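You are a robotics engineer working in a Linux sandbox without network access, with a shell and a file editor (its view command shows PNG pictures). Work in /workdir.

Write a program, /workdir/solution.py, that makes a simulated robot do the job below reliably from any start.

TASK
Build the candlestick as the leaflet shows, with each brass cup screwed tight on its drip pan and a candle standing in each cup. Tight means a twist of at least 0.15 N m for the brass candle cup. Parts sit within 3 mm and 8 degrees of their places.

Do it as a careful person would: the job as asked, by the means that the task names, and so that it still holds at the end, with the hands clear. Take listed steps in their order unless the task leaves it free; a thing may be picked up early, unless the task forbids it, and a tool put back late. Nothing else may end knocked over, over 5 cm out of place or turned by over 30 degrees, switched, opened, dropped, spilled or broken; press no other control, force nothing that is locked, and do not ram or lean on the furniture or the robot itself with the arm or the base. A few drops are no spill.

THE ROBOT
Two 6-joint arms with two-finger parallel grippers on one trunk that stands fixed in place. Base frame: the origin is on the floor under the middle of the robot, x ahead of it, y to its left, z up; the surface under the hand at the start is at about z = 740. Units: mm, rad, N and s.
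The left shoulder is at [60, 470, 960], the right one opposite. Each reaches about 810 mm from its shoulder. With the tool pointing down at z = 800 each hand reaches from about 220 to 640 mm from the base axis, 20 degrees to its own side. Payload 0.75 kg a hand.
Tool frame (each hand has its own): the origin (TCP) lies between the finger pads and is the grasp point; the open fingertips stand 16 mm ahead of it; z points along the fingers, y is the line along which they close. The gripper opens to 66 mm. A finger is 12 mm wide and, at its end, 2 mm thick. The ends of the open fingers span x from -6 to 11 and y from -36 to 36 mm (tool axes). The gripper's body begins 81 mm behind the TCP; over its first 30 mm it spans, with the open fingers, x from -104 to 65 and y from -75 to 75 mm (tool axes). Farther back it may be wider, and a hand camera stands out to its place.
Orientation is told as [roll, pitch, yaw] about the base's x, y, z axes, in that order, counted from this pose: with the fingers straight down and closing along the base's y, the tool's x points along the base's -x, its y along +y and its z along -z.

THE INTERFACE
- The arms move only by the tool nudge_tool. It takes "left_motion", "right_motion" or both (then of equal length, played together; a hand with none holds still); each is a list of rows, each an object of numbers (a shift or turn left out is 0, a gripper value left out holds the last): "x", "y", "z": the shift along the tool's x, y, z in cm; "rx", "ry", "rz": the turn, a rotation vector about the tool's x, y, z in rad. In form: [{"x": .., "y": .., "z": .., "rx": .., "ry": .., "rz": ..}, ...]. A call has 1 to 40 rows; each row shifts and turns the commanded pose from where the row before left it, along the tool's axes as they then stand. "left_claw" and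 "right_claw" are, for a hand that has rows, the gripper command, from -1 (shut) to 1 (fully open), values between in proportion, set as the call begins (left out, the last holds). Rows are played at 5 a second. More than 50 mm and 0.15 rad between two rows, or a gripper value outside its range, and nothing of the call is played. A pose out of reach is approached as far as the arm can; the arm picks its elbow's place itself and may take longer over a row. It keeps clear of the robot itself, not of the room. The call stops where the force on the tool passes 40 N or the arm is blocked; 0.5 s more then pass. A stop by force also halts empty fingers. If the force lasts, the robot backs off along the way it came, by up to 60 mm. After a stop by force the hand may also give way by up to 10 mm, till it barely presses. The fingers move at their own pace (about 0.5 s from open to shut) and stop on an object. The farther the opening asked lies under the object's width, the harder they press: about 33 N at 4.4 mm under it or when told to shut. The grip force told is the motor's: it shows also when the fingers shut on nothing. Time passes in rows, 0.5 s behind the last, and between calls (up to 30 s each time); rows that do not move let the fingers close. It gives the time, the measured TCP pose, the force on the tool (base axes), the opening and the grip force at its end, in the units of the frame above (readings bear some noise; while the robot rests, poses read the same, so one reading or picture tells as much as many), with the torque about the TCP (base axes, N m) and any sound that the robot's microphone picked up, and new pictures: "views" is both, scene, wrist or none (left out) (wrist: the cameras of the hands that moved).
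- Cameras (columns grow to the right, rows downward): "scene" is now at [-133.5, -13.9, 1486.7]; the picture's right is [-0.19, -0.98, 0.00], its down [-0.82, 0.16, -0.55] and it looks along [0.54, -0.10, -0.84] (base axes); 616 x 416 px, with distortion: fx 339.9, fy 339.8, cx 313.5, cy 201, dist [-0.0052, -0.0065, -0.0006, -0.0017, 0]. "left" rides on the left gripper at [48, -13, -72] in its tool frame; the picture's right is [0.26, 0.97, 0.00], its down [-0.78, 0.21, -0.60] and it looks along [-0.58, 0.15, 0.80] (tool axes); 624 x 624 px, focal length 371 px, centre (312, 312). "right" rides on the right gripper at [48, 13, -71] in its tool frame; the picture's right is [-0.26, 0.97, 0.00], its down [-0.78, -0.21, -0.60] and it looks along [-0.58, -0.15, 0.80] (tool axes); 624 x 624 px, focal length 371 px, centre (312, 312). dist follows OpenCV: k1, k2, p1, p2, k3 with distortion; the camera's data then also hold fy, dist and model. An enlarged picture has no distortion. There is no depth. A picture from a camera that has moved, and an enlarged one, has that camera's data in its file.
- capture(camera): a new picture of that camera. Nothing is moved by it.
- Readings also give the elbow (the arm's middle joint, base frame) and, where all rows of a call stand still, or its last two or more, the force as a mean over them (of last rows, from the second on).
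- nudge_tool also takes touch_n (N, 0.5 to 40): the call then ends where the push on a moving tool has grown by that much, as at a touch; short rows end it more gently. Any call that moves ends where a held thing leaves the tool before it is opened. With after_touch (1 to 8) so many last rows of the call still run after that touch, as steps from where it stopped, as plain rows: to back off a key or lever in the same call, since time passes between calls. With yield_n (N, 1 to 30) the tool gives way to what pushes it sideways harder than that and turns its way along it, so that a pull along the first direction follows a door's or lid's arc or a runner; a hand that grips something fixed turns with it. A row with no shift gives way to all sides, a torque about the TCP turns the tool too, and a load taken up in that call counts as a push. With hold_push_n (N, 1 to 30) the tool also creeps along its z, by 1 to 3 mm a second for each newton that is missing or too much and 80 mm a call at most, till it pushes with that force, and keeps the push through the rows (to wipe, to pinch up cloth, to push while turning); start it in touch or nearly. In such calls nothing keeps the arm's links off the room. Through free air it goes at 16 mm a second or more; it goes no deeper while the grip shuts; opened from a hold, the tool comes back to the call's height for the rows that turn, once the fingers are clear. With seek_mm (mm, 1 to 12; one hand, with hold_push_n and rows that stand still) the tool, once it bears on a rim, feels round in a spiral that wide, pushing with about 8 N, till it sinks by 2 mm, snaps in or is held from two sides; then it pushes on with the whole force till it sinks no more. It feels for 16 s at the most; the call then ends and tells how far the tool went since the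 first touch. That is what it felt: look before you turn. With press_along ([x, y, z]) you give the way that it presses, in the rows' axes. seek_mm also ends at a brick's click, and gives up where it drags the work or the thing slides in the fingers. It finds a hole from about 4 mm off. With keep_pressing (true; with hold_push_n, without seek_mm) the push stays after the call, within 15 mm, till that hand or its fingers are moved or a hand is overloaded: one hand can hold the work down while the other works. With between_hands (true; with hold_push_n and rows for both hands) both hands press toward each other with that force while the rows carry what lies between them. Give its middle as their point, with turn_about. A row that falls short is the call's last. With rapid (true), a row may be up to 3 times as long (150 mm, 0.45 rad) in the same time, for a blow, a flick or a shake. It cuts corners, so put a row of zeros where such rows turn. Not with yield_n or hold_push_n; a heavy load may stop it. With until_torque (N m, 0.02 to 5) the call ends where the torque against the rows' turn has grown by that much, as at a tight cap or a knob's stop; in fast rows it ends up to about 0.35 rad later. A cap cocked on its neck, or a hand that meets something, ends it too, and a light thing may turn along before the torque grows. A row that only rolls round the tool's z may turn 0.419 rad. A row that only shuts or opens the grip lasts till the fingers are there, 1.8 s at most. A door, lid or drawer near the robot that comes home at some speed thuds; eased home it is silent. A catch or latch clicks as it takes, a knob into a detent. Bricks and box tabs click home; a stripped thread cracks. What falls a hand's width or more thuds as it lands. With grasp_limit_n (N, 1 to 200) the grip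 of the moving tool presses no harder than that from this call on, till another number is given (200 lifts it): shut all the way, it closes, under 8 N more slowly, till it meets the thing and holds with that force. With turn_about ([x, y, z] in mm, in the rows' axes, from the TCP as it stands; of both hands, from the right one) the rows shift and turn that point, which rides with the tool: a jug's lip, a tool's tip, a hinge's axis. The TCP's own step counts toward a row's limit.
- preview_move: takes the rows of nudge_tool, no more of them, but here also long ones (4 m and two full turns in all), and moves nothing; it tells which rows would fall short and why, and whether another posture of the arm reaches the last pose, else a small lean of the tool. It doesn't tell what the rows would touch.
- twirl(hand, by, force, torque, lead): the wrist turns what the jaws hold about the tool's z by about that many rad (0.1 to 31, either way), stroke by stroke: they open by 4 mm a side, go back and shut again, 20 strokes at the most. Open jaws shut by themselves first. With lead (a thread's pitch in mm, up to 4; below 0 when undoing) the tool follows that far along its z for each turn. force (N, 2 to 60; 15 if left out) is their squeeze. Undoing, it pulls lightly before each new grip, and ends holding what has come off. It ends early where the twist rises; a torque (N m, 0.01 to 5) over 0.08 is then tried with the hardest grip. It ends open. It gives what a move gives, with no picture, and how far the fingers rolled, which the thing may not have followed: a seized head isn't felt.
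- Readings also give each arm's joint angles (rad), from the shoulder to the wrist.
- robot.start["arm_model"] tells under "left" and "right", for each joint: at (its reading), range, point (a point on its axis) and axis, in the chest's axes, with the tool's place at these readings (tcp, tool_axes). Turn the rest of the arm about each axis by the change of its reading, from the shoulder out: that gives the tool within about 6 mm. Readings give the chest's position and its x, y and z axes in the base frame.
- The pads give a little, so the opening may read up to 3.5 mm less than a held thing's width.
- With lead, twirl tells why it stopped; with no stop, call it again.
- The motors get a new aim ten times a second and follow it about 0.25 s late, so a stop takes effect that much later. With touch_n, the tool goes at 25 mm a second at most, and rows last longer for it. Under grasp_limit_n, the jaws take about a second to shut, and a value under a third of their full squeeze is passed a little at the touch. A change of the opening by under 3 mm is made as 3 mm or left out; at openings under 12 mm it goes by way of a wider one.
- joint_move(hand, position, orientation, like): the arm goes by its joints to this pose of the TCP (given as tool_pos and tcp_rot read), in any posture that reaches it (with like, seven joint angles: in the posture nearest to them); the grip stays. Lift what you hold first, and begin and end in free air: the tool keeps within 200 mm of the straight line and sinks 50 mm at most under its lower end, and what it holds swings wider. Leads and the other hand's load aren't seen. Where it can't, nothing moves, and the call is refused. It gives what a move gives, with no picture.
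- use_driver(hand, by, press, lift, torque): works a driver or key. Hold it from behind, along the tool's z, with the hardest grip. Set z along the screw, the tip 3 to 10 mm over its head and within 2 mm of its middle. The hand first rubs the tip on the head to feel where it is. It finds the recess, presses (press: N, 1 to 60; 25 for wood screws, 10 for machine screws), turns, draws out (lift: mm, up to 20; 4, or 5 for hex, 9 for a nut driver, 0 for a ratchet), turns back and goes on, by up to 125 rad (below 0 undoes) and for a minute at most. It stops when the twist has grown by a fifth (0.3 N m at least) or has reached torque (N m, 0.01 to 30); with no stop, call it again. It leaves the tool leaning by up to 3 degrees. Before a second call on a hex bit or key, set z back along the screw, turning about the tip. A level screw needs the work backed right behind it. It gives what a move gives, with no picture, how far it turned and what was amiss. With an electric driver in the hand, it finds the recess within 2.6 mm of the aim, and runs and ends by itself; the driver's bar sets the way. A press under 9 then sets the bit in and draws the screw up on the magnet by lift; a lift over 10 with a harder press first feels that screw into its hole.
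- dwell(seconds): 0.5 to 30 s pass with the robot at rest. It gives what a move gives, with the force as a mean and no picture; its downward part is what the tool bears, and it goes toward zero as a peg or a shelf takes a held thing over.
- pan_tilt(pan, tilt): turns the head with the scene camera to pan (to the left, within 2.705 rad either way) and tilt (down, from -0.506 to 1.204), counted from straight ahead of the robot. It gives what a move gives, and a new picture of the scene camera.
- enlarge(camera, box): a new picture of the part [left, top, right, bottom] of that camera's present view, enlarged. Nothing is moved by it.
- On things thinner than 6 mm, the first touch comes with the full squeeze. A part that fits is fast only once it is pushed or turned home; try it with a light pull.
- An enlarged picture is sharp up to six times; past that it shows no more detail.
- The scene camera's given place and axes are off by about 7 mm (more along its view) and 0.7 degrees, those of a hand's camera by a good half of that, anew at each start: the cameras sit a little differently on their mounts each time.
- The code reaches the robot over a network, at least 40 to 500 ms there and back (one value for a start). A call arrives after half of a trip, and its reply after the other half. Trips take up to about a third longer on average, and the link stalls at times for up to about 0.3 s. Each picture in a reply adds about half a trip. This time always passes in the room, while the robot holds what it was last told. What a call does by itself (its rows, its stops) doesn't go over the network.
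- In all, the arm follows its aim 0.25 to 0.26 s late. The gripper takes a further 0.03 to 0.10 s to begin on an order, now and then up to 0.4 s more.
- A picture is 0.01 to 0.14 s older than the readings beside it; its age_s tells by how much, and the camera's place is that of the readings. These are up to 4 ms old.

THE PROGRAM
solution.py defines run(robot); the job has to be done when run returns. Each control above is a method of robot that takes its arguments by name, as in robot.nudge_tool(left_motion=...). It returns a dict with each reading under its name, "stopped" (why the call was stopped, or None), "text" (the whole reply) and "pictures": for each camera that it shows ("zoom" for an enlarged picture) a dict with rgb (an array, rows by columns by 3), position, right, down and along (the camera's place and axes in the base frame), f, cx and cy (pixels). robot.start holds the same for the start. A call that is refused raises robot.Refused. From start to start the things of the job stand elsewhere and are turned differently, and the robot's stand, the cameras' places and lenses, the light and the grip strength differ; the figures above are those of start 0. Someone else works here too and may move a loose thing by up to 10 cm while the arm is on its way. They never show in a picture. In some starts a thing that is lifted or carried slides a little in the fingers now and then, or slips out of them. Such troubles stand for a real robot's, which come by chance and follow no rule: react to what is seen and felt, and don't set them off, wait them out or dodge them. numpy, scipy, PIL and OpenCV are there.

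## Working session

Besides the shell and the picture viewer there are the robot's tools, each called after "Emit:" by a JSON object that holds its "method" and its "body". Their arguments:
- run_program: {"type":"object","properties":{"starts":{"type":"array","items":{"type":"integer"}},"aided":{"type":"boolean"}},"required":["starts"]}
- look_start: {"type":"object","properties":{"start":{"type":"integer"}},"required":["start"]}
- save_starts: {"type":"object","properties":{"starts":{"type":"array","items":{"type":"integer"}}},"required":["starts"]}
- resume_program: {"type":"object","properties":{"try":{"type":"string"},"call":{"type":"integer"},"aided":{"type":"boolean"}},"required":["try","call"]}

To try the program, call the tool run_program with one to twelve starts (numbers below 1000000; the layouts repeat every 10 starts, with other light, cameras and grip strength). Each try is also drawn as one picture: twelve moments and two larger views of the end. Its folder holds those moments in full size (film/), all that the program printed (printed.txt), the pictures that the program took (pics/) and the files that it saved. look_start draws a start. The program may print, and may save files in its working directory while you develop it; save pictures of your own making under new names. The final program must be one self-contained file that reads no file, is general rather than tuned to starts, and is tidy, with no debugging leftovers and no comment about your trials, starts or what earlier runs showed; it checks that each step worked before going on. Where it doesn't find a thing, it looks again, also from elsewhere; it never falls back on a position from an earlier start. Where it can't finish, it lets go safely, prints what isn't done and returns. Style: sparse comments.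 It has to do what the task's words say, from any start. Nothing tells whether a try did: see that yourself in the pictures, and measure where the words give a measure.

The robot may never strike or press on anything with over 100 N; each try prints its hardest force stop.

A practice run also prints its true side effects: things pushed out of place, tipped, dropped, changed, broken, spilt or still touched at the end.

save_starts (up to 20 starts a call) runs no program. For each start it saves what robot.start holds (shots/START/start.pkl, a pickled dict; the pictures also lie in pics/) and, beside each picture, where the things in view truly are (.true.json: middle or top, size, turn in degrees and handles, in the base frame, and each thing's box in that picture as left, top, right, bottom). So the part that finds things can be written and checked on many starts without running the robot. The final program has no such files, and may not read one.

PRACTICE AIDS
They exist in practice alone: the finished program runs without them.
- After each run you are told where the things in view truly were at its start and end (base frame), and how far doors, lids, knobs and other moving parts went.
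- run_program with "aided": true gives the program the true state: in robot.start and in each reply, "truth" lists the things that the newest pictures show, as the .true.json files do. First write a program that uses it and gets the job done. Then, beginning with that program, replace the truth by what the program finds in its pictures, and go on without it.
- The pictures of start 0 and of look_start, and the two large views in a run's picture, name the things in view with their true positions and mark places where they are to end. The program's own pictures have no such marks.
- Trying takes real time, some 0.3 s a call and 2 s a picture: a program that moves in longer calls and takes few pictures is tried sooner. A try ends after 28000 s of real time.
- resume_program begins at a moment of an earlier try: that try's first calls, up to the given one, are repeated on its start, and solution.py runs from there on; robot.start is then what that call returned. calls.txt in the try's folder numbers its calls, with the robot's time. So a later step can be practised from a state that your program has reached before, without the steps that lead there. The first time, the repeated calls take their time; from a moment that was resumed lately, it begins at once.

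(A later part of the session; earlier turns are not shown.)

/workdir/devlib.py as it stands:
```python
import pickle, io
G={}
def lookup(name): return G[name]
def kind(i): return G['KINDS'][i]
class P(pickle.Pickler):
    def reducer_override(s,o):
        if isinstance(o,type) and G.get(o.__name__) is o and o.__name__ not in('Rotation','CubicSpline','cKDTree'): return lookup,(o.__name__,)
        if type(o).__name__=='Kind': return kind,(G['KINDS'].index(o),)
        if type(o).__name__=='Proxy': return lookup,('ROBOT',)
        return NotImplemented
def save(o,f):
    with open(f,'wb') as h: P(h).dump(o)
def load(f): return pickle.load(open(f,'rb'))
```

```bash
cd /workdir/dev; cat j_skills.py
```

```text
# ---------------------------------------------------------------- picking up, setting down, fitting on

class Slot:
    """A place on the candlestick: on which part, where on it, and how far above it a part first meets its guide."""

    def __init__(self, kind, carrier, local, entry):
        self.kind, self.carrier, self.local, self.entry, self.part, self.done = kind, carrier, local, entry, None, False

    def planned(self, site):
        return site if self.carrier is None else self.carrier.planned(site) @ self.local

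    @property
    def T(self):
        return self.carrier.part.T @ self.local


PAN_FLOOR, CUP_FLOOR = 3.0, 11.9
PLAY = {BALL: (0.4, 0.4, 0.3, 0.01, 0.01, 0.06), SPACER: (0.4, 0.4, 0.4, 0.015, 0.015, 0.06),
        LONG: (0.4, 0.4, 0.4, 0.015, 0.015, 0.06), SHORT: (0.4, 0.4, 0.5, 0.015, 0.015, 0.06),
        PAN: (0.5, 0.5, 0.3, 0.015, 0.015, 0.003), CUP: (0.3, 0.3, 0.5, 0.01, 0.01, 0.003), CANDLE: (1, 1, 1.5, 0.03, 0.03, 0.003)}


def make_slots():
    """The leaflet's places in its order, the foot first."""
    slots, z = [Slot(FOOT, None, np.eye(4), 0)], POST_BASE
    for kind, thickness, turn in ((BALL, 40, 0), (LONG, LONG.hub, 0), (SPACER, 34, 0), (SHORT, SHORT.hub, np.pi / 2)):
        slots.append(Slot(kind, slots[0], frame(UP * z, rot_z(turn)), POST_TOP - z))
        z += thickness
    studs = [(arm, (s * arm.kind.reach, 0, arm.kind.seat), arm.kind.stud) for arm in (slots[2], slots[4]) for s in (1, -1)]
    studs.append((slots[4], (0, 0, SHORT.hub), POST_TOP - z))
    cups = [Slot(CUP, arm, frame(at + UP * PAN_FLOOR), length - PAN_FLOOR) for arm, at, length in studs]
    return (slots + [Slot(PAN, arm, frame(at), length) for arm, at, length in studs] + cups
            + [Slot(CANDLE, cup, frame(UP * CUP_FLOOR), CUP.height - CUP_FLOOR) for cup in cups])


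def hover_over(kind, G, T):
    """Where the open fingers wait before they go down round a part, from the grasp."""
    if kind is FOOT:
        return -42 * G[..., :3, 2] * (1, 1, 0) / np.linalg.norm(G[..., :2, 2], axis=-1, keepdims=True) + 14 * UP
    top = (spheres_at(kind, T) @ (0, 0, 1, 1)).max()
    return UP * np.maximum(top + 32 - G[..., 2, 3], 42)[..., None]


class Skills(Eyes):
    def __init__(self, robot):
        super().__init__(robot)
        self.slots = make_slots()
        self.slots[0].part = self.foot
        self.parked = set()

    def parking(self, hand):
        side = np.sign(SHOULDER[hand.name][1])
        return frame((280, side * 500, 1060), rot_z(side * 0.13) @ DOWNWARD)

    def park(self, hand):
        if hand.name not in self.parked:
            self.travel(hand, self.parking(hand), alone=False)
            self.parked.add(hand.name)

    def travel(self, hand, goal, opening=None, look=False, alone=True):
        for other in self.hands if alone else ():
            if other is not hand:
                self.park(other)
        self.parked.discard(hand.name)
        load = spheres_at(hand.held.kind, hand.held.local) if hand.held else NOTHING
        path = route(hand, goal, hand.width if hand.held else max(hand.width, opening or 0), self.obstacles(hand.held), load)
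        hand.follow(path, 0.8 if hand.held else 1.0, opening, look)

    def pick(self, hand, part, grasp, grasps):
        """Takes the part and lifts it; false if it turns out to lie otherwise than planned."""
        planned = part.T
        hover = hover_over(part.kind, planned @ grasp, planned)
        self.travel(hand, shifted(planned @ grasp, hover), grasps.opening, look=True)
        if not self.look(hand, part):
            part.known = False
            raise Trouble("the %s is not where it was" % part.kind.name)
        change = untwist(inv(planned) @ part.T)
        if norm(change[:3]) > 8 or norm(change[3:]) > 0.17:
            return False
        G = part.T @ grasp
        if norm((hand.T[:3, 3] - hover - G[:3, 3])[:2]) > 4:
            hand.go(shifted(G, 0.8 * hover))
        hand.go(shifted(G, 0.25 * hover * (1, 1, 0) + 7 * UP))
        hand.go(G, 0.25)
        held_at = apply(inv(grasp), UP * part.kind.grip[0])
        hand.centre(held_at, apply(G, held_at), 0.7)
        width = hand.grip(0)
        if not -4 < width - grasps.width < 2.5:
            hand.grip(grasps.opening)
            part.loosen(in_own_axes(part.T, (4, 4, 0, 0, 0, 0.1 * bool(part.kind.symmetry))))
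            part.turn_known = False
            hand.go(shifted(G, hover))
            raise Trouble("the fingers did not shut on the %s" % part.kind.name)
        local = inv(hand.T) @ part.T
        local[1, 3] -= apply(local, UP * part.kind.grip[0])[1]
        part.put(hand.tool, local, in_own_axes(local, (1.0, 0.3, 1.0, 0.012, 0.035, 0.03)))
        hand.held, hand.unloaded = part, hand.trim.copy()
        if part.kind is not FOOT:
            hand.go(shifted(hand.T, 30 * UP))
        return True

    def check_hold(self, hand, *sought):
        part = hand.held
        part.loosen(in_own_axes(part.local, (0.3, 0.05, 0.3, 0.003, 0.015, 0.003)))
        if hand.width < part.kind.grip[2] - 6:
            hand.held, part.known = None, False
            raise Trouble("the %s slipped out of the fingers" % part.kind.name)
        return self.look(hand, part, *sought)

    def let_go(self, hand, opening=None):
        part, T = hand.held, hand.held.T
        hand.grip(opening or min(hand.width + 15, 66))
        hand.held, hand.trim = None, hand.unloaded
        return part, T

    def set_down(self, hand, goal):
        part = hand.held
        self.travel(hand, shifted(goal @ inv(part.local), 24 * UP), look=True)
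        self.check_hold(hand)
        G = goal @ inv(part.local)
        hand.go(shifted(G, 7 * UP))
        hand.go(shifted(G, -2.5 * UP), 0.15, free=False)
        self.leave(hand)

    def leave(self, hand):
        """Opens the fingers on a part that stands on the table, and sees that it does."""
        part, T = self.let_go(hand)
        G, rest = hand.T, rest_of(T)
        part.lay(resting(part.kind, rest, apply(T, part.kind.shape.middle), heading(T[:3, 0])), 1.5, 0.04)
        hand.go(shifted(G, hover_over(part.kind, G, part.T)), look=True)
        if not self.look(hand, part):
            part.known = False
            raise Trouble("the %s did not stay where it was put" % part.kind.name)

    def around(self, T, *but):
        """The obstacles apart from those on the axis of T, and those on it."""
        spheres = self.obstacles(*but)
        on_axis = np.linalg.norm(spheres[:, :2] - T[:2, 3], axis=1) < 23
        return spheres[~on_axis], spheres[on_axis]

    def shake(self):
        """Allows for what a touch may have done to the candlestick."""
        self.foot.loosen(variances(0.4, 0.4, 0, 0, 0, 0.008))
        for slot in self.slots[1:]:
            if slot.part is not None and slot.kind is not CUP:
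                slot.part.loosen(variances(*PLAY[slot.kind]) * 0.25)

    def line_up(self, hand, slot, spin):
        """Brings the held part just over its guide; gives the tool frame for each height of the part over its place."""
        part, carrier = hand.held, slot.carrier.part
        at = lambda lift: slot.T @ frame(UP * lift, spin) @ inv(part.local)
        over = at(slot.entry + 22)
        spheres, between = self.around(slot.T, part)
        for back in (34, 20, 0):
            aside = shifted(over, -back * unit(over[:3, 0] * (1, 1, 0)))
            q = hand.solve(aside[None])
            if leeway(q)[0] > 0.01 and room(hand, q, hand.width, spheres, between, spheres_at(part.kind, part.local))[0] > 8:
                break
        self.travel(hand, aside, look=True)
        if not self.check_hold(hand, carrier):
            raise Trouble("the %s or its place is not in sight" % part.kind.name)
        hand.go(at(slot.entry + 19))
        hand.go(at(slot.entry + 10), look=True)
        self.check_hold(hand, carrier)
        hand.go(at(slot.entry + 3.5), 0.2)
        hand.centre(part.local[:3, 3], apply(slot.T, UP * slot.entry))
        return at

    def height_over(self, part, slot):
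        return apply(inv(slot.T), part.T[:3, 3])[2]

    def fit_on(self, hand, slot, spin):
        """Lowers the held part over its post or stud, or into its cup, and lets go."""
        part = hand.held
        for _ in range(4):
            at = self.line_up(hand, slot, spin)
            _, between = self.around(slot.T, part)
            lowest = next(lift for lift in np.arange(-2.0, 200, 2) if box_gap(at(lift)[None], BODY, between)[0] > 5)
            stages = [slot.entry - 9, slot.entry - 30] if slot.entry > 40 else []
            for lift in [s for s in stages if s > lowest + 3] + [lowest]:
                hand.go(at(lift), 0.15 if lift > slot.entry - 35 else 0.4, free=False)
                stuck = self.height_over(part, slot) > max(lift, 0) + 4.5
                if stuck:
                    break
            self.shake()
            if not stuck:
                break
            hand.go(at(slot.entry + 22))
        else:
            raise Trouble("the %s would not go on" % part.kind.name)
        self.let_go(hand)
        self.settle(hand, part, slot, spin)

    def settle(self, hand, part, slot, spin):
        """Draws the open hand back and sees that the part sits in its place."""
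        part.put(slot.carrier.part, slot.local @ frame(R=spin), variances(*PLAY[part.kind]))
        part.mounted, slot.part = True, part
        G = hand.T
        top = max((s[2] + s[3] for s in self.around(slot.T)[1]))
        hand.go(shifted(G, 22 * UP), look=True)
        seen = self.look(hand, part)
        hand.go(shifted(G, UP * max(top + 30 - G[2, 3], 30)))
        error = untwist(inv(slot.local @ frame(R=spin)) @ part.local)
        if not seen or norm(error[:3]) > 3 or norm(error[3:5]) > 0.12:
            raise Trouble("the %s does not sit in its place" % part.kind.name)
        slot.done = True

    def screw_on(self, hand, slot, spin):
        part = hand.held
        at = self.line_up(hand, slot, spin)
        hand.go(at(slot.entry - 5), 0.15, free=False)
        for _ in range(4):
            hand.read(self.robot.twirl(hand=hand.name, by=31, force=15, torque=0.2, lead=1.0))
            print(hand.reply["text"])
        raise SystemExit
```

```bash
cd /workdir/dev; cat k_job.py z_dev.py
```

```text
# ---------------------------------------------------------------- the job

def flat_gaps(X, spheres):
    """Distance seen from above between points and spheres."""
    return np.linalg.norm(X[..., None, :2] - spheres[:, :2], axis=-1) - spheres[:, 3]


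def reach_of(hand, X):
    return np.linalg.norm(np.asarray(X)[..., :2] - SHOULDER[hand.name][:2], axis=-1)


class Job(Skills):
    def __init__(self, robot):
        super().__init__(robot)
        self.grasps = {(kind, rest): Grasps(kind, rest) for kind in KINDS for rest in (UPRIGHT, LYING) if rest == UPRIGHT or kind.side}
        self.site = None

    # -- getting to know the table and the hands

    def begin(self):
        for hand in self.hands:
            lifted = hand.line(hand.T, raised(hand, hand.T, 1050))
            hand.follow(np.vstack([lifted, hand.solve(self.parking(hand))]))
            self.parked.add(hand.name)
        view = self.overview()
        colours = Colours(view)
        self.adopt(view, self.scene, colours=colours)
        self.ground = Ground(view, colours, self.bodies(self.scene))
        for hand in self.hands:
            self.calibrate(hand)

    def calibrate(self, hand):
        side, checks = np.sign(SHOULDER[hand.name][1]), 0
        for x, y, turn, lean in ((400, 130, 0.0, 0.0), (420, 280, 1.3, -0.35), (400, 200, -1.5, -0.4)):
            X = np.array([x, side * y, 985.0])
            goal = frame(X, rot_z(heading(X - SHOULDER[hand.name]) + side * turn) @ rot_y(lean) @ DOWNWARD)
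            self.travel(hand, raised(hand, goal, 985), 44, look=True)
            checks += self.check_fingers(hand, View.of(hand.reply["pictures"][hand.name]))
            self.look(hand)
        if not checks:
            raise Trouble("the %s camera does not see its fingers" % hand.name)

    def search(self):
        for hand in self.hands:
            self.park(hand)
        view = self.overview()
        for part in self.parts:
            if part.known and part.parent is None:
                part.known = self.measure(view, self.scene, part, least=0.4).believed or part.known
        self.adopt(view, self.scene)
        self.adopt(view, self.scene, (UPRIGHT, LYING))

    # -- where the candlestick is to stand

    def planned_spheres(self, site, kind):
        """The candlestick as it will be by the time that the last part of this kind is fetched."""
        last = max(i for i, slot in enumerate(self.slots) if slot.kind is kind) + (kind.count > 1)
        return np.vstack([spheres_at(slot.kind, slot.planned(site)) for slot in self.slots[:last]])

    def way_gap(self, kind, T, site):
        """By how much parts at the frames T keep out of the way of the foot and of the growing candlestick."""
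        built = self.planned_spheres(site, kind)
        X = T[:, None, :3, 3] + kind.spheres[:, :3] @ T[:, :3, :3].transpose(0, 2, 1)
        margin = kind.spheres[:, 3] + (26 if kind is CANDLE else 12)
        gaps = (flat_gaps(X, built[::2]).min(2) - margin).min(1)
        if not self.slots[0].done:
            track = balls(np.linspace(self.foot.T[:3, 3], site[:3, 3], 12), 64)
            gaps = np.minimum(gaps, (flat_gaps(X, track).min(2) - margin).min(1))
        grip = apply(resting(kind, UPRIGHT), UP * (kind.grip[0] + kind.grip[1]))[2]
        access = np.where(built[:, 2] + built[:, 3] > grip + 62, 78, 30 + kind.grip[2] / 2)
        return np.minimum(gaps, (flat_gaps(T[:, :3, 3] + T[:, :3, :3] @ kind.shape.middle, built) - access).min(1))

    def screwers(self, site):
        """For each cup's place, the hands that can stand upright over it."""
        able = []
        for slot in self.slots:
            if slot.kind is CUP:
                X = apply(slot.planned(site), UP * (slot.entry + 30.5 + 24))
                G = [frame(X, rot_z(heading(X - SHOULDER[hand.name])) @ DOWNWARD) for hand in self.hands]
                able.append([hand for hand, T in zip(self.hands, G) if hand.solve(T)[2] > 0.36])
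        return able

    def drag_plan(self, site):
        """The best hand and grasp for sliding the foot to the site, and the foot's frames on the way."""
        grasps, best = self.grasps[FOOT, UPRIGHT], (np.inf,)
        start = self.foot.T
        goal = site @ frame(R=rot_z(np.pi / 2 * np.round(heading(site[:3, :3].T @ start[:3, 0]) / (np.pi / 2))))
        way = np.array([blend(start, goal, s) for s in np.linspace(0, 1, 9)])
        for hand in self.hands:
            G = way[:, None] @ grasps.G
            q = hand.solve(G)
            spare = leeway(q).min(0)
            cost = np.where((spare > 0.02) & (np.abs(np.diff(q, axis=0)).max((0, 2)) < 0.45), 0.1 / (spare + 0.03), np.inf)
            cost += (grasps.table[:, 2] / 60) ** 2
            for step in (0, 8) if np.isfinite(cost).any() else ():
                hover = hover_over(FOOT, G[step], way[step])
                cost += 0.5 * rate(hand, G[step], grasps.opening, self.drag_obstacles, hover, wanted=np.isfinite(cost))
            best = min(best, (cost.min(), hand, grasps.G[cost.argmin()], way), key=lambda b: b[0])
        return best

    def choose_site(self):
        rated, loose = [], [p for p in self.parts[1:] if p.known]
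        cups = np.array([p.middle for p in self.of_kind(CUP) if p.known])
        nearer = [(reach_of(hand, cups) < reach_of(other, cups) + 40).sum() for hand, other in (self.hands, self.hands[::-1])]
        for x in range(300, 391, 15):
            for y in range(-100, 101, 25):
                for turn in np.radians(np.arange(-90, 90, 15)):
                    site = frame((x, y, TABLE), rot_z(heading(self.foot.T[:3, 0]) + turn))
                    studs = np.array([slot.planned(site)[:3, 3] for slot in self.slots if slot.kind is CUP])
                    able = self.screwers(site)
                    if all(able) and studs[:, 0].min() > 240 and self.ground.carries(site[:3, 3], 72):
                        strain = sum((np.maximum(reach_of(hand, studs) - 560, 0) ** 2).sum() for hand in self.hands) / 120 ** 2
                        handed = sum(max(able.count([hand]) - n, 0) for hand, n in zip(self.hands, nearer))
                        rated.append((strain + 1.2 * handed + (wrap(turn, np.pi / 2) / 0.6) ** 2, site))
        rated = sorted(rated, key=lambda r: r[0])[:60]
        rated = [(cost + sum(self.way_gap(p.kind, p.T[None], site)[0] < 0 for p in loose if p.kind is not CUP)
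                  + 10 * (gap(self.planned_spheres(site, CANDLE), self.ground.spheres) < 15), site) for cost, site in rated]
        self.drag_obstacles, best = self.ground.spheres, (np.inf,)
        for cost, site in sorted(rated, key=lambda r: r[0]):
            if cost + 2 < best[0]:
                best = min(best, (cost + self.drag_plan(site)[0], site), key=lambda b: b[0])
        if not np.isfinite(best[0]):
            raise Trouble("no place is found for the foot")
        self.site = best[1]

    def drag_foot(self):
        self.drag_obstacles = self.obstacles(self.foot)
        cost, *plan = self.drag_plan(self.site)
        if not np.isfinite(cost):
            self.site = None
            raise Trouble("the foot can't be brought to its place")
        hand, grasp, way = plan
        if not self.pick(hand, self.foot, grasp, self.grasps[FOOT, UPRIGHT]):
            return
        grip = inv(self.foot.local)
        path = np.vstack([hand.line(a @ grip, b @ grip) for a, b in zip(way, way[1:])])
        hand.follow(path, 0.3, free=False)
        self.leave(hand)
        if norm((self.foot.T - self.site)[:2, 3]) < 12:
            self.stand_foot()

    def stand_foot(self):
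        quarter = np.pi / 2 * np.round(heading(self.foot.T[:3, :3].T @ self.site[:3, 0]) / (np.pi / 2))
        self.foot.lay(self.foot.T @ frame(R=rot_z(quarter)), 1.0, 0.02)
        self.site, self.slots[0].done = self.foot.T, True

    # -- clearing the site, standing cups up, bringing parts nearer

    def hands_for(self, part):
        if part.kind is not CUP:
            return self.hands
        able = [hands for hands, slot in zip(self.screwers(self.site), (s for s in self.slots if s.kind is CUP)) if not slot.done]
        cups = sorted((p for p in self.of_kind(CUP) if p.known and not p.mounted), key=lambda p: -p.middle[1])
        for hand, order in zip(self.hands, (cups, cups[::-1])):
            if order.index(part) < able.count([hand]):
                return [hand]
        return [hand for hand in self.hands if any(hand in hands for hands in able)]

    def lack(self, part, T, hands, reach):
        """What is still to be done about a part at the frames T before it can be fitted."""
        middle = T[:, :3, 3] + T[:, :3, :3] @ part.kind.shape.middle
        beyond = np.min([reach_of(hand, middle) for hand in hands], 0) - reach
        return np.where(T[:, 2, 2] < 0.7, 8.0, np.maximum(3.0 * (self.way_gap(part.kind, T, self.site) < 0),
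                                                       np.where(beyond > 0, 3.5 + beyond / 100, 0)))

    def spots(self, part, rest):
        """Free places on the table, and how crowded each is."""
        kind = part.kind
        X = np.stack(np.meshgrid(np.arange(235, 680, 18.0), np.arange(-430, 470, 18.0), [TABLE]), -1).reshape(-1, 3)
        spheres = self.obstacles(part)
        X = X[self.ground.carries(X, 34) & (flat_gaps(X, spheres).min(1) > 32) & (np.min([reach_of(h, X) for h in self.hands], 0) > 230)]
        yaws = np.arange(0, np.pi, np.pi / 8) if kind.symmetry == 2 else np.arange(0, 2 * np.pi, np.pi / 4) if rest == LYING else [0]
        X = X[::2] if len(yaws) > 1 else X
        T = np.array([shifted(resting(kind, rest, yaw=yaw), x * (1, 1, 0)) for x in X for yaw in yaws])
        S = kind.spheres[::3] if len(kind.spheres) > 12 else kind.spheres
        points = T[:, None, :3, 3] + S[:, :3] @ T[:, :3, :3].transpose(0, 2, 1)
        tall = spheres[:, 2] + spheres[:, 3] > TABLE + 50
        gaps = np.min([cKDTree(spheres[m, :2]).query(points[..., :2])[0] - extra for m, extra in ((~tall, 10), (tall, 18))], 0) - S[:, 3]
        ok = (gaps.min(1) > (14 if kind.symmetry == 2 else 22)) & self.ground.carries(points, 14).all(1)
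        return T[ok], 2.5 * np.exp(-gaps.min(1)[ok] / 30)

    def pick_costs(self, hand, part):
        grasps = self.grasps[part.kind, rest_of(part.T)]
        G = part.T @ grasps.G
        return grasps, rate(hand, G, grasps.opening, self.obstacles(part), hover_over(part.kind, G, part.T))

    def relay(self, part, hands, reach):
        """Moves a part to a better place on the table; false if there is none to be reached."""
        kind, now = part.kind, self.lack(part, part.T[None], hands, reach)[0]
        picks = [(hand,) + self.pick_costs(hand, part) for hand in self.hands]
        picks = [p for p in picks if np.isfinite(p[2]).any()]
        spheres, best = self.obstacles(part), (np.inf,)
        for rest in (UPRIGHT, LYING) if rest_of(part.T) == LYING else (UPRIGHT,):
            if np.isfinite(best[0]):
                break
            T, crowding = self.spots(part, rest)
            lack = self.lack(part, T, hands, reach)
            worth = np.where((lack < now - 0.4) | (rest == LYING), lack + crowding, np.inf) + np.linalg.norm(T[:, :3, 3] - part.T[:3, 3], axis=1) / 500
            worth += np.maximum(np.min([reach_of(hand, T[:, :3, 3]) for hand in hands], 0) - 520, 0) / 100
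            for hand, grasps, first in picks:
                families = grasps.families(0 if rest == UPRIGHT and kind.symmetry != 2 else max(kind.symmetry, 1))
                wanted = np.isin(families, families[np.isfinite(first)])
                tried, hits = np.zeros((0, 4, 4)), 0
                for k in np.argsort(worth):
                    if worth[k] + first.min() >= best[0] or hits > 7 or len(tried) > 90:
                        break
                    if reach_of(hand, T[k, :3, 3]) > 730 or (np.abs(tried - T[k]) * (60, 60, 60, 1)).max((1, 2), initial=0).min(initial=99) < 30:
                        continue
                    tried = np.concatenate([tried, T[k:k + 1]])
                    G = T[k] @ grasps.G
                    second = rate(hand, G, grasps.opening, spheres, hover_over(kind, G, T[k]), wanted=wanted)
                    cost, i, j = best_pair(first, second, families)
                    if rest == LYING and np.isfinite(cost):
                        steep = np.abs(grasps.table[:, 1]) < 60
                        cost += min(rate(h, G, grasps.opening, spheres, 45 * UP, wanted=steep).min() for h in self.hands)
                    hits += np.isfinite(cost)
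                    best = min(best, (cost + worth[k], hand, grasps, i, T[k] @ grasps.G[j] @ inv(grasps.G[i])), key=lambda b: b[0])
        if not np.isfinite(best[0]):
            return False
        _, hand, grasps, i, goal = best
        if self.pick(hand, part, grasps.G[i], grasps):
            self.set_down(hand, goal)
        return True

    def tidy(self):
        """Makes one move towards a clear site with all cups upright; false if there is none to make."""
        for kind in (LONG, SHORT, CANDLE, BALL, SPACER, PAN, CUP):
            for part in sorted((p for p in self.of_kind(kind) if p.known and not p.mounted), key=lambda p: (rest_of(p.T), p.middle[0])):
                hands, reach = self.hands_for(part), 570 if kind is CUP else 2000
                if self.lack(part, part.T[None], hands, reach)[0] > 0 and self.relay(part, hands, reach):
                    return True
        return False

    # -- building

    def place_costs(self, hand, slot, grasps, wanted=True):
        lift = {BALL: 36, LONG: 8}.get(slot.kind, 0)
        G = slot.T @ frame(UP * lift) @ grasps.G
        spheres, between = self.around(slot.T)
        return rate(hand, G, grasps.opening, spheres, UP * (slot.entry + 24 - lift), between,
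                    wanted & (np.abs(grasps.table[:, 1]) < (1 if slot.kind is CUP else 46)))

    def build(self, slots):
        """Fills one of these places, or brings a part nearer for it."""
        kind = slots[0].kind
        grasps = self.grasps[kind, UPRIGHT]
        families = grasps.families(kind.symmetry)
        parts = [p for p in self.of_kind(kind) if p.known and not p.mounted]
        picks = [(hand, p, self.pick_costs(hand, p)[1]) for p in parts if rest_of(p.T) == UPRIGHT for hand in self.hands_for(p)]
        best, able = (np.inf,), set()
        for slot in slots:
            for hand in self.hands:
                second = self.place_costs(hand, slot, grasps)
                if np.isfinite(second).any():
                    able.add(hand)
                for _, part, first in (p for p in picks if p[0] is hand):
                    cost, i, j = best_pair(first, second, families)
                    cost += (slot.T[2, 3] / 12 - reach_of(hand, slot.T[:3, 3]) / 40) * (kind.count > 1) + 0.3 * (hand.name in self.parked)
                    best = min(best, (cost, hand, part, slot, i, j), key=lambda b: b[0])
        if not np.isfinite(best[0]):
            if not any(self.relay(part, [h for h in self.hands_for(part) if h in able], 540) for part in parts if able):
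                raise Trouble("no way is found to fit the %s" % kind.name)
            return
        _, hand, part, slot, i, j = best
        if self.pick(hand, part, grasps.G[i], grasps):
            spin = (grasps.G[j] @ inv(grasps.G[i]))[:3, :3]
            (self.screw_on if kind is CUP else self.fit_on)(hand, slot, spin)

    def step(self):
        """Does the next piece of work; false when all is done."""
        open_slots = [slot for slot in self.slots if not slot.done]
        if not open_slots:
            return False
        self.ground.refresh(self.scene.T)
        if not all(p.known for p in self.parts):
            self.search()
        if self.site is None:
            self.choose_site()
        if open_slots[0].kind is not FOOT:
            self.build([slot for slot in open_slots if slot.kind is open_slots[0].kind])
        elif not self.tidy():
            self.drag_foot()
        return True

# ================= DEV =================
import sys, os, time, pickle, traceback, builtins
sys.path.insert(0,'/workdir')
import devlib
devlib.G=globals()
np.set_printoptions(suppress=True,linewidth=200,precision=1)
LOG=open('log.txt','w',buffering=1)
def print(*a): builtins.print(f'[{ROBOT.n} {ROBOT.t:.0f}]',*a,file=LOG)
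class Proxy:
    def __init__(s,r): s.r=r; s.start=r.start; s.Refused=r.Refused; s.n=RESUME[1] if RESUME else 0; s.t=r.start.get('time_s',0); s.truth=r.start.get('truth',[])
    def __getattr__(s,name):
        f=getattr(s.r,name)
        def call(**k):
            r=f(**k); s.n+=1; s.t=r.get('time_s',s.t)
            if r.get('truth'): s.truth=r['truth']
            extra=[l for l in r['text'].split('\n') if not l.startswith(('left','right','chest','head','time_s'))]
            if extra and name not in('enlarge','capture','pan_tilt') and any('picture' not in l for l in extra): print('  TEXT',name,' | '.join(extra)[:420])
            return r
        return call
def truth_of(p):
    key={'foot':'candlestick foot','candle':'beeswax','cup':'cup','long arm':'long','short arm':'short'}.get(p.kind.name,p.kind.name)
    ts=[t for t in ROBOT.truth if key in t['name']]
    if not ts: return None
    t=min(ts,key=lambda t:norm(np.array(t['centre'])-p.middle))
    return t if norm(np.array(t['centre'])-p.middle)<45 else None
def overlay(job,hand,name):
    v=job.view; img=(255*(v.rgb/255.)**0.7).astype(np.uint8)
    for p,f in job.fits.items():
        line=Outline(v,[(p.kind.shape,f.T)]+overlapping(v,p.kind.shape,f.T,job.bodies(hand.camera,p)),1,5)
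        for q in line.uv: cv2.circle(img,(int(q[0]*16),int(q[1]*16)),14,(0,255,0) if f.believed else (255,0,0),-1,cv2.LINE_AA,4)
    cv2.putText(img,name,(4,16),0,.6,(255,255,0),2); cv2.imwrite(f'o{name}.jpg',img[...,::-1])
def wrap_method(cls,name,after=None,before=None):
    f=getattr(cls,name)
    def g(self,*a,**k):
        if before: before(self,*a,**k)
        r=f(self,*a,**k)
        if after: after(self,r,*a,**k)
        return r
    setattr(cls,name,g)
def before_look(job,hand,*sought):
    job.prior={p:inv(hand.T)@p.T for p in sought}
    pic=hand.reply.get('pictures',{}).get(hand.name)
    if KEEP and pic is not None:
        h,g=job.__dict__.pop('view',None),job.ground; job.ground=None; gr=job.__dict__.pop('grasps'); job.fits=None; w=job.wide; job.wide=None
        other=[(o,o.reply) for o in job.hands if o is not hand]
        for o,r in other: o.reply={k:v for k,v in r.items() if k!='pictures'}
        devlib.save((job,hand,sought),f'k{ROBOT.n}.pkl'); job.ground=g; job.grasps=gr; job.wide=w
def after_look(job,r,hand,*sought):
    out=[]
    for p,f in job.fits.items():
        s=f"{p.kind.name[:3]}{f.share:.2f}{'' if f.believed else '!'}"
        if p in sought:
            d=untwist(inv(job.prior[p])@inv(hand.T)@p.T); R=p.T[:3,:3]; s+=f"/{f.count} d{R@d[:3]} r{np.degrees(R@d[3:])}"
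            t=truth_of(p)
            if t and TRUTH: s+=f" e{p.middle-t['centre']}"+(f"y{np.degrees(wrap(heading(p.T[:3,0])-np.radians(t['yaw']),2*np.pi/p.kind.symmetry)):.0f}" if p.kind.symmetry else '')+(f"t{t['tilt']}" if t['tilt'] not in(0,90) else '')
        out.append(s)
    print('  look',hand.name[0],' '.join(out)); overlay(job,hand,str(ROBOT.n))
wrap_method(Eyes,'look',after_look,before_look)
def after_follow(h,r,path,pace=1,opening=None,look=False,free=True):
    if VERBOSE:
        d=untwist(inv(h.pose(np.array(path[-1])))@h.T); print('    mv',h.name[0],h.T[:3,3],'miss',h.T[:3,:3]@d[:3],'F',np.array(h.reply[h.name+'_ft_force']),'w',h.width,'' if free else 'contact')
wrap_method(Hand,'follow',after_follow)
wrap_method(Hand,'grip',lambda h,r,*a,**k:print('  grip',a[0],'->',r,h.reply[h.name+'_grip_force']))
wrap_method(Hand,'centre',lambda h,r,*a,**k:print('  centre',round(r,2)))
wrap_method(Skills,'pick',None,lambda j,h,p,g,gs:print('PICK',h.name,p.kind.name,'rest',rest_of(p.T),p.middle,'tilt',round(np.degrees(np.arccos(np.clip(-(p.T@g)[2,2],-1,1)))),'q',h.solve(p.T@g)))
wrap_method(Skills,'set_down',None,lambda j,h,g:print('DOWN',g[:3,3],'rest',rest_of(g)))
wrap_method(Skills,'fit_on',None,lambda j,h,s,sp:print('FIT',s.kind.name,s.T[:3,3]))
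wrap_method(Skills,'height_over',lambda j,r,p,s:print('  height',round(r,1),'lateral',apply(inv(s.T),p.T[:3,3])[:2]))
wrap_method(Skills,'settle',lambda j,r,h,p,s,sp:print('  seated',(lambda e:(e[:3],np.degrees(e[3:])))(untwist(inv(s.local@frame(R=sp))@p.local))))
wrap_method(Eyes,'check_fingers',lambda j,r,h,v:print('  fingers',r,inv(h.camera.local)[:3,3]))
wrap_method(Job,'choose_site',lambda j,r:print('SITE',j.site[:2,3],round(np.degrees(heading(j.site[:3,0])))))
wrap_method(Job,'calibrate',lambda j,r,h:print('  bias',1000*h.linkage.bias[:6],h.linkage.bias[6:],'flange',h.flange.local[:3,3]))
wrap_method(Eyes,'adopt',lambda j,r,*a,**k:print('  adopt: unknown',[p.kind.name for p in j.parts if not p.known]))
def checkpoint(job):
    job.view=job.fits=None
    for h in job.hands: h.reply={k:v for k,v in h.reply.items() if k!='pictures'}
    gr=job.__dict__.pop('grasps'); devlib.save(job,f'c{ROBOT.n}.pkl'); job.grasps=gr; print('STEP',f'cpu {time.process_time():.0f}')
wrap_method(Job,'step',None,checkpoint)
def run(robot):
    global ROBOT
    ROBOT=Proxy(robot)
    try:
        if RESUME:
            job=devlib.load(f'/workdir/runs/{RESUME[0]}/c{RESUME[1]}.pkl')
            job.grasps={(kind, rest): Grasps(kind, rest) for kind in KINDS for rest in (UPRIGHT, LYING) if rest == UPRIGHT or kind.side}
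        else:
            job=Job(ROBOT); job.begin()
        main(job)
    except BaseException:
        print(traceback.format_exc()[-900:])
    builtins.print('calls',ROBOT.n,'cpu',round(time.process_time()))
def main(job):
    for i in range(STEPS):
        if not job.step(): break
    else: checkpoint(job)
```

```bash
cd /workdir/dev; cat e_find.py; cat ../build.py ../devlib.py ../mock.py ../load.py dbg.py; cat ../mont.py
```

```text
# ---------------------------------------------------------------- finding parts on the table

BENCH = np.array([[190.0, -520.0], [830.0, 620.0]])
UPRIGHT, LYING, UPSIDE_DOWN = range(3)


def on_bench(X, rim=0.0):
    return ((X[..., :2] > BENCH[0] + rim) & (X[..., :2] < BENCH[1] - rim)).all(-1)


def resting(kind, rest, xy=(0, 0), yaw=0.0):
    """Frame of a part that rests on the table with its middle over xy."""
    R = rot_z(yaw) @ (np.eye(3), rot_x(-np.pi / 2), rot_x(np.pi))[rest]
    middle = R @ kind.shape.middle
    z = kind.side - middle[2] if rest == LYING else -(kind.shape.V @ R[2]).min()
    return frame((xy[0] - middle[0], xy[1] - middle[1], TABLE + z), R)


def rest_of(T):
    return UPRIGHT if T[2, 2] > 0.7 else UPSIDE_DOWN if T[2, 2] < -0.7 else LYING


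def in_own_axes(T, sigmas):
    """Covariance of a small move of T, given sigmas along and about the axes that T is told in."""
    R = np.kron(np.eye(2), T[:3, :3])
    return R.T @ np.diag(np.square(sigmas)) @ R


class Colours:
    """Maps of how dark, how yellow and how much like the bare table each pixel is."""

    def __init__(self, view):
        rgb = cv2.GaussianBlur(view.rgb, (0, 0), 0.8).astype(np.float32)
        light, yellow, red = cv2.split(cv2.transform(rgb, np.float32([[0.33, 0.42, 0.25], [0.6, 0.4, -1], [1, -1, 0]])))
        yellow, red = yellow / (light + 10), red / (light + 10)
        uv = np.stack(np.meshgrid(np.arange(0, view.w, 6), np.arange(0, view.h, 6)), -1)
        top = on_bench(view.on_plane(uv, TABLE), 70) & (view.ray(uv)[..., 2] < 0) & (light[::6, ::6] > 45)
        level, tint, flush = np.log(light[::6, ::6] + 1), yellow[::6, ::6], red[::6, ::6]
        top |= top.sum() < 50
        grey = top & (tint < np.percentile(tint[top], 40) + 0.08)
        x, y = uv[..., 0] / view.w - 0.5, uv[..., 1] / view.h - 0.5
        terms = np.stack([x * 0 + 1, x, y, x * x, x * y, y * y], -1)
        base = np.full(level.shape, np.percentile(level[grey], 60))
        for band in (0.3, 0.22, 0.16):
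            use = grey & (np.abs(level - base) < band)
            A = terms[use]
            base = terms @ np.linalg.solve(A.T @ A + np.diag([1e-6, 1, 1, 3, 3, 3]), A.T @ level[use])
        self.light = light / cv2.resize(np.exp(base).astype(np.float32), (view.w, view.h))
        yellow, red = yellow - np.median(tint[use]), red - np.median(flush[use])
        self.yellow = np.clip((yellow - 0.16) / 0.2, 0, 1)
        self.dark = np.clip((0.72 - self.light) / 0.25, 0, 1) * (1 - self.yellow)
        size = int(22 * view.f / max(view.T[2, 3] - TABLE, 150) * -view.T[2, 2]) // 2 * 2 + 1
        self.filled = cv2.morphologyEx(self.dark, cv2.MORPH_CLOSE, np.ones((size, size), np.uint8))
        self.coloured = (yellow > 0.2) | (np.abs(red) > 0.13)
        self.bare = ~self.coloured & (self.light > 0.62) & (self.light < 1.24)

    def of(self, kind):
        return self.filled if kind is PAN else self.dark if kind.shape.stuff == IRON else self.yellow


def yaws_of(kind, rest):
    period = 2 * np.pi if rest == LYING else np.pi if kind.symmetry == 2 else 0
    steps = period * max(kind.shape.radius, 22) / 11
    return np.linspace(0, period, int(steps) + 1, endpoint=False)


def proposals(view, colour, kind, rests, taken, region):
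    """Places where the part's silhouette fits the colour map: (score, frame), best first."""
    height = view.T[2, 3] - TABLE
    cell, scale = max(0.15 * height, 25.0), min(1.0, 0.55 * height / view.f)
    small = cv2.resize(colour * (1 - 0.6 * taken), None, fx=scale, fy=scale, interpolation=cv2.INTER_AREA)
    pad = 200
    small = cv2.copyMakeBorder(small, pad, pad, pad, pad, cv2.BORDER_CONSTANT)
    to_small = lambda X: (view.project(X) + 0.5) * scale - 0.5
    camera, found = inv(view.T), []
    for x in np.arange(region[0][0], region[1][0], cell) + cell / 2:
        for y in np.arange(region[0][1], region[1][1], cell) + cell / 2:
            for rest in rests:
                middle = apply(resting(kind, rest, (x, y)), kind.shape.middle)
                depth = apply(camera, middle)[2]
                if depth < 60 or not view.inside(view.project(middle), -20):
                    continue
                at = to_small(middle)
                reach = np.ceil(np.abs(to_small(middle + square(cell + 8, 0)) - at).max(0)).astype(int)
                half = int(1.25 * kind.shape.radius * view.f * scale / depth) + 4
                corner = np.round(at).astype(int) - half
                low, high = corner - reach + pad, corner + reach + 2 * half + 1 + pad
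                window = small[max(low[1], 0):high[1], max(low[0], 0):high[0]]
                if window.shape != tuple(high - low)[::-1] or window.sum() < 25:
                    continue
                for yaw in yaws_of(kind, rest):
                    T = resting(kind, rest, (x, y), yaw)
                    mask = view.silhouette([(kind.shape, camera @ T)], scale, corner, (2 * half + 1,) * 2)
                    if window.sum() < 0.4 * mask.sum():
                        break
                    rim = cv2.dilate(mask, np.ones((5, 5), np.uint8)) - mask
                    score = cv2.matchTemplate(window, np.float32(mask / mask.sum() - rim / rim.sum()), cv2.TM_CCORR)
                    for j, i in np.argwhere((score > 0.2) & (score == cv2.dilate(score, np.ones((7, 7), np.uint8)))):
                        X = view.on_plane((at + (i, j) - reach + 0.5) / scale - 0.5, middle[2])
                        if np.abs(X - middle).max() < cell / 2 + 6:
                            found.append((float(score[j, i]), shifted(T, X - middle)))
    kept = []
    for score, T in sorted(found, key=lambda f: -f[0]):
        near = [K for _, K in kept if norm(apply(K, kind.shape.middle) - apply(T, kind.shape.middle)) < 14]
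        if len(near) < 4 and not any(np.trace(K[:3, :3].T @ T[:3, :3]) > 2.97 for K in near):
            kept.append((score, T))
    return kept


def overlapping(view, shape, T, bodies):
    """Those of the bodies (in the camera's frame) that may touch the shape's outline in the picture."""
    P = apply(T, shape.middle)
    kept = []
    for other, F in bodies:
        Q = apply(F, other.middle)
        apart = np.arccos(np.clip(unit(P) @ unit(Q), -1, 1))
        if apart < 1.15 * (shape.radius / norm(P) + other.radius / norm(Q)) + 0.08 or other.stuff == BLACK:
            kept.append((other, F))
    return kept


def spheres_at(kind, T):
    return np.c_[apply(T, kind.spheres[:, :3]), kind.spheres[:, 3]]


def gap(A, B):
    """Smallest distance between two sets of spheres."""
    if not len(A) or not len(B):
        return 1e3
    return float((np.linalg.norm(A[:, None, :3] - B[:, :3], axis=2) - A[:, 3:] - B[:, 3]).min())


class Sighting:
    """A proposal fitted to the edges; merit weighs edges met and colour covered."""

    def __init__(self, view, colours, kind, T, bodies):
        camera = inv(view.T)
        hiding = overlapping(view, kind.shape, camera @ T, bodies)
        turning = 0.25 if kind.symmetry or rest_of(T) == LYING else 0.01
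        sight = np.r_[T[:3, :3].T @ (T[:3, 3] - view.T[:3, 3]) * 0.02, 0, 0, 0]
        prior = np.linalg.inv(in_own_axes(T, (5, 5, 1.5, 0.012, 0.012, turning)) + np.outer(sight, sight))
        spins = np.arange(4) * np.pi / 8 if kind.symmetry == 4 and rest_of(T) != LYING else (0,)
        reach = max(4.0, 6 * view.f / norm(apply(camera, T[:3, 3])))
        fits = [fit_edges(view, [(kind.shape, np.eye(4))], camera @ T @ frame(R=rot_z(spin)), prior, hiding,
                          1.4 * reach if kind.shape.stuff == IRON else 0, (reach, 0.7 * reach, 3, 2, 2)) for spin in spins]
        self.kind, self.fit = kind, max(fits, key=lambda f: f.share)
        T = view.T @ self.fit.T
        rest = rest_of(T)
        middle = apply(resting(kind, rest), kind.shape.middle)
        xy = view.on_plane(view.project(apply(T, kind.shape.middle)), middle[2])
        self.T = resting(kind, rest, xy, heading(T[:3, 0]))
        line = Outline(view, [(kind.shape, self.fit.T)] + hiding, 1, 3)
        shown = (line.owner[line.label] == 0) & (line.label >= 0)
        if kind.shape.stuff == IRON:
            shown &= colours.yellow < 0.9
        self.fill = float(colours.of(kind)[shown].mean()) if shown.any() else 0.0
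        self.seen = shown.sum() / max(view.silhouette([(kind.shape, self.fit.T)]).sum(), 1)
        self.merit = self.fit.share * min(1.0, self.fill / 0.7) * min(1.0, self.seen / 0.7) ** 0.5


def detect(view, wanted, known, hiding=(), region=BENCH, colours=None):
    """Finds the wanted parts {kind: (how many, rests)} beside the known ones [(kind, frame)]."""
    colours = colours or Colours(view)
    camera, known, found = inv(view.T), list(known), []
    bodies = lambda: [(kind.shape, camera @ T) for kind, T in known] + list(hiding)
    missing = lambda kind: wanted[kind][0] - sum(s.kind is kind for s in found)
    free = lambda kind, T: all(gap(spheres_at(kind, T), spheres_at(*k)) > -7 for k in known)
    for least in (0.72, 0.5):
        taken, sightings = view.silhouette(bodies()).astype(np.float32), []
        for kind, (_, rests) in wanted.items():
            if missing(kind):
                places = [T for _, T in proposals(view, colours.of(kind), kind, rests, taken, region) if free(kind, T)]
                tries = (missing(kind) + 7) * min(4, sum(len(yaws_of(kind, rest)) for rest in rests))
                sightings += [Sighting(view, colours, kind, T, bodies()) for T in places[:tries]]
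        for s in sorted(sightings, key=lambda s: -s.merit):
            if s.merit > least and missing(s.kind) and free(s.kind, s.T):
                found.append(s)
                known.append((s.kind, s.T))
    return found
import glob,sys
opts=dict(RESUME=None,STEPS=99,VERBOSE=0,KEEP=1,TRUTH=1); extra=''
for a in sys.argv[1:]:
    if '=' in a: k,v=a.split('=',1); opts[k]=eval(v) if k!='RESUME' else (v.split(':')[0],int(v.split(':')[1]))
    elif a!='final': extra+=open(a).read()
s=''.join(open(f).read()+'\n' for f in sorted(glob.glob('/workdir/dev/[a-y]_*.py')) if 'c_old' not in f).rstrip('\n')+'\n'
if 'final' not in sys.argv: s+=''.join(f'{k}={v!r}\n' for k,v in opts.items())+open('/workdir/dev/z_dev.py').read()+extra
compile(s,'solution.py','exec'); open('/workdir/solution.py','w').write(s); print(len(s.split('\n')),'lines')
import pickle, io
G={}
def lookup(name): return G[name]
def kind(i): return G['KINDS'][i]
class P(pickle.Pickler):
    def reducer_override(s,o):
        if isinstance(o,type) and G.get(o.__name__) is o and o.__name__ not in('Rotation','CubicSpline','cKDTree'): return lookup,(o.__name__,)
        if type(o).__name__=='Kind': return kind,(G['KINDS'].index(o),)
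        if type(o).__name__=='Proxy': return lookup,('ROBOT',)
        return NotImplemented
def save(o,f):
    with open(f,'wb') as h: P(h).dump(o)
def load(f): return pickle.load(open(f,'rb'))
exec(open('/workdir/load.py').read())
import time, traceback, os
class R: pass
def follow(self,path,pace=1.0,opening=None,look=False,free=True):
    self.robot.t+=len(self.timed(path,pace))*0.2+1.1; self.linkage.q=np.array(path[-1])
    self.robot.worst=min(self.robot.worst,leeway(np.array(path)).min())
    if opening is not None: self.width=opening
Hand.follow=follow
def grip(self,opening,look=False):
    self.width=opening or self.robot.want; self.robot.t+=1.5; return self.width
Hand.grip=grip
def topview(job,text=''):
    img=np.full((330,570,3),255,np.uint8); P=lambda s:(int((620-s[1])/2),int((830-s[0])/2))
    for s in job.ground.spheres: cv2.circle(img,P(s),int(s[3]/2),(200,)*3 if s[3]<20 else (255,200,200),-1)
    if job.site is not None:
        for s in job.planned_spheres(job.site,CANDLE): cv2.circle(img,P(s),int(s[3]/2),(200,255,200),-1)
    for p in job.parts:
        if p.known:
            for s in p.spheres: cv2.circle(img,P(s),max(1,int(s[3]/2)),{CANDLE:(0,200,255),CUP:(0,90,200) if rest_of(p.T) else (200,0,200),SPACER:(0,140,140)}.get(p.kind,(60,60,60)),-1)
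    cv2.putText(img,text,(3,15),0,.5,(0,0,0)); return img
class Mock(Job):
    def look(self,hand,*s): return True
    def pick(self,hand,part,grasp,grasps):
        self.robot.want=grasps.width; G=part.T@grasp; self.note=f"{hand.name[0]}:{part.kind.name[:3]}{'~' if rest_of(part.T) else ''}({np.degrees(np.arccos(-G[2,2])):.0f}"
        return super().pick(hand,part,grasp,grasps)
    def let_go(self,hand,opening=None):
        self.log.append(self.note+f">{np.degrees(np.arccos(np.clip(-hand.T[2,2],-1,1))):.0f})"); return super().let_go(hand,opening)
    def screw_on(self,hand,slot,spin): self.robot.t+=90; self.fit_on(hand,slot,spin)
    def settle(self,*a): self.log[-1]+='*'; super().settle(*a)
    def search(self): raise Trouble('search')
def make(s,shift=None):
    r=R(); r.start=pickle.load(open(f'/workdir/shots/{s}/start.pkl','rb')); r.t=0; r.worst=9
    job=Mock(r); job.log=[]
    d=pickle.load(open(f'/workdir/runs/006_start{s}/survey.pkl','rb')); v=View.stitched(d['tiles'][1:],1100)
    det=pickle.load(open(f'/tmp/det{s}.pkl','rb')); tf=[t for t in d['truth'] if 'foot' in t['name']][0]['centre']
    off=(np.array(tf)-[T for n,T in det if n=='foot'][0][:3,3])*(1,1,0)+(0 if shift is None else shift); v.T=shifted(v.T,off)
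    job.scene=Node(job.belief,None,v.T,np.eye(6))
    for n,T in det: next(p for p in job.parts if p.kind.name==n and not p.known).lay(shifted(T,off),1,.01)
    job.ground=Ground(v,Colours(v),job.bodies(job.scene))
    for h in job.hands: h.linkage.q=h.solve(job.parking(h)); job.parked.add(h.name)
    return job
if __name__=='__main__':
    ims=[]
    for a in sys.argv[1:]:
        s=int(a); rng=np.random.default_rng(s); job=make(s%10,None if s<10 else rng.normal(0,10,3)*(1,1,0)); t0=time.time(); mid=None
        if s>=10:
            for h in job.hands: h.linkage.bias=rng.normal(0,1,9)*[.018,.004,.006,.05,.025,.045,4,4,2]
        try:
            job.choose_site(); first=topview(job,a)
            for i in range(70):
                if not job.step(): break
                if mid is None and job.slots[0].done: mid=topview(job)
            res='OK' if i<69 else 'LOOP'
        except Trouble as e: res='FAIL '+str(e); first=first if job.site is not None else topview(job,a)
        print(s,res,len(job.log),'site',job.site[:2,3].round() if job.site is not None else None,f'cpu {time.time()-t0:.0f} sim {job.robot.t:.0f} lee {job.robot.worst:.2f}')
        if os.environ.get('V') or res!='OK': print('   ',' '.join(job.log))
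        ims.append(np.hstack([first,topview(job) if mid is None else mid,topview(job)]))
    cv2.imwrite('m.png',np.vstack(ims[:5]))
import glob
for f in sorted(glob.glob('/workdir/dev/[a-z]_*.py')):
    if 'c_old' not in f and 'z_' not in f: exec(compile(open(f).read(),f,'exec'))
exec(open('/workdir/dev/dbg.py').read())
import pickle, json, sys
sys.path.insert(0,'/workdir')
from mont import mont
from scipy.interpolate import CubicSpline
np.set_printoptions(suppress=True,linewidth=200,precision=2)
def draw(view,bodies,count=None,gamma=0.7,img=None,step=4,color=None):
    img=(255*(view.rgb/255.)**gamma).astype(np.uint8) if img is None else img
    line=Outline(view,bodies,len(bodies) if count is None else count,step)
    if len(line.uv):
        off,w=find_edges(view,line,2)
        for p,o,ww in zip(line.uv,off,w):
            cv2.circle(img,(int(p[0]*16),int(p[1]*16)),14,color or ((0,255,0) if abs(o)<1 and ww>0.3 else (255,0,0)),-1,cv2.LINE_AA,4)
    return img
import sys
from PIL import Image, ImageDraw
def mont(files,out='m.png',cols=3,scale=1.0,label=True):
    ims=[Image.open(f).convert('RGB') if isinstance(f,str) else Image.fromarray(f) for f in files]
    ims=[m.resize((int(m.width*scale),int(m.height*scale)),Image.LANCZOS) for m in ims]
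    w=max(m.width for m in ims);h=max(m.height for m in ims)
    W=Image.new('RGB',(w*min(cols,len(ims)),h*((len(ims)+cols-1)//cols)))
    for i,m in enumerate(ims):
        if label and isinstance(files[i],str): ImageDraw.Draw(m).text((3,3),files[i].split('/')[-1],fill=(0,255,255))
        W.paste(m,((i%cols)*w,(i//cols)*h))
    W.save(out)
if __name__=='__main__':
    mont(sys.argv[3:],cols=int(sys.argv[1]),scale=float(sys.argv[2]))
```

```bash
cd /workdir; ls runs/011_start0 | head -80; ls runs/011_start0/film
```

```text
c16.pkl
c27.pkl
c39.pkl
c53.pkl
c68.pkl
c82.pkl
calls.txt
film
film.png
k10.pkl
k11.pkl
k12.pkl
k14.pkl
k15.pkl
k16.pkl
k17.pkl
k23.pkl
k27.pkl
k28.pkl
k35.pkl
k39.pkl
k40.pkl
k49.pkl
k53.pkl
k54.pkl
k64.pkl
k68.pkl
k69.pkl
k78.pkl
k82.pkl
log.txt
o10.jpg
o11.jpg
o12.jpg
o14.jpg
o15.jpg
o16.jpg
o17.jpg
o23.jpg
o27.jpg
o28.jpg
o35.jpg
o39.jpg
o40.jpg
o49.jpg
o53.jpg
o54.jpg
o64.jpg
o68.jpg
o69.jpg
o78.jpg
o82.jpg
pics
printed.txt
solution.py
00_0s.png
01_8s.png
02_43s.png
03_58s.png
04_70s.png
05_88s.png
06_100s.png
07_121s.png
08_138s.png
09_154s.png
10_185s.png
11_202s.png
```

```bash
cd /workdir; python3 mont.py 3 0.7 runs/011_start0/o{14,15,16,28,64,68}.jpg
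```

```text
(no output)
```

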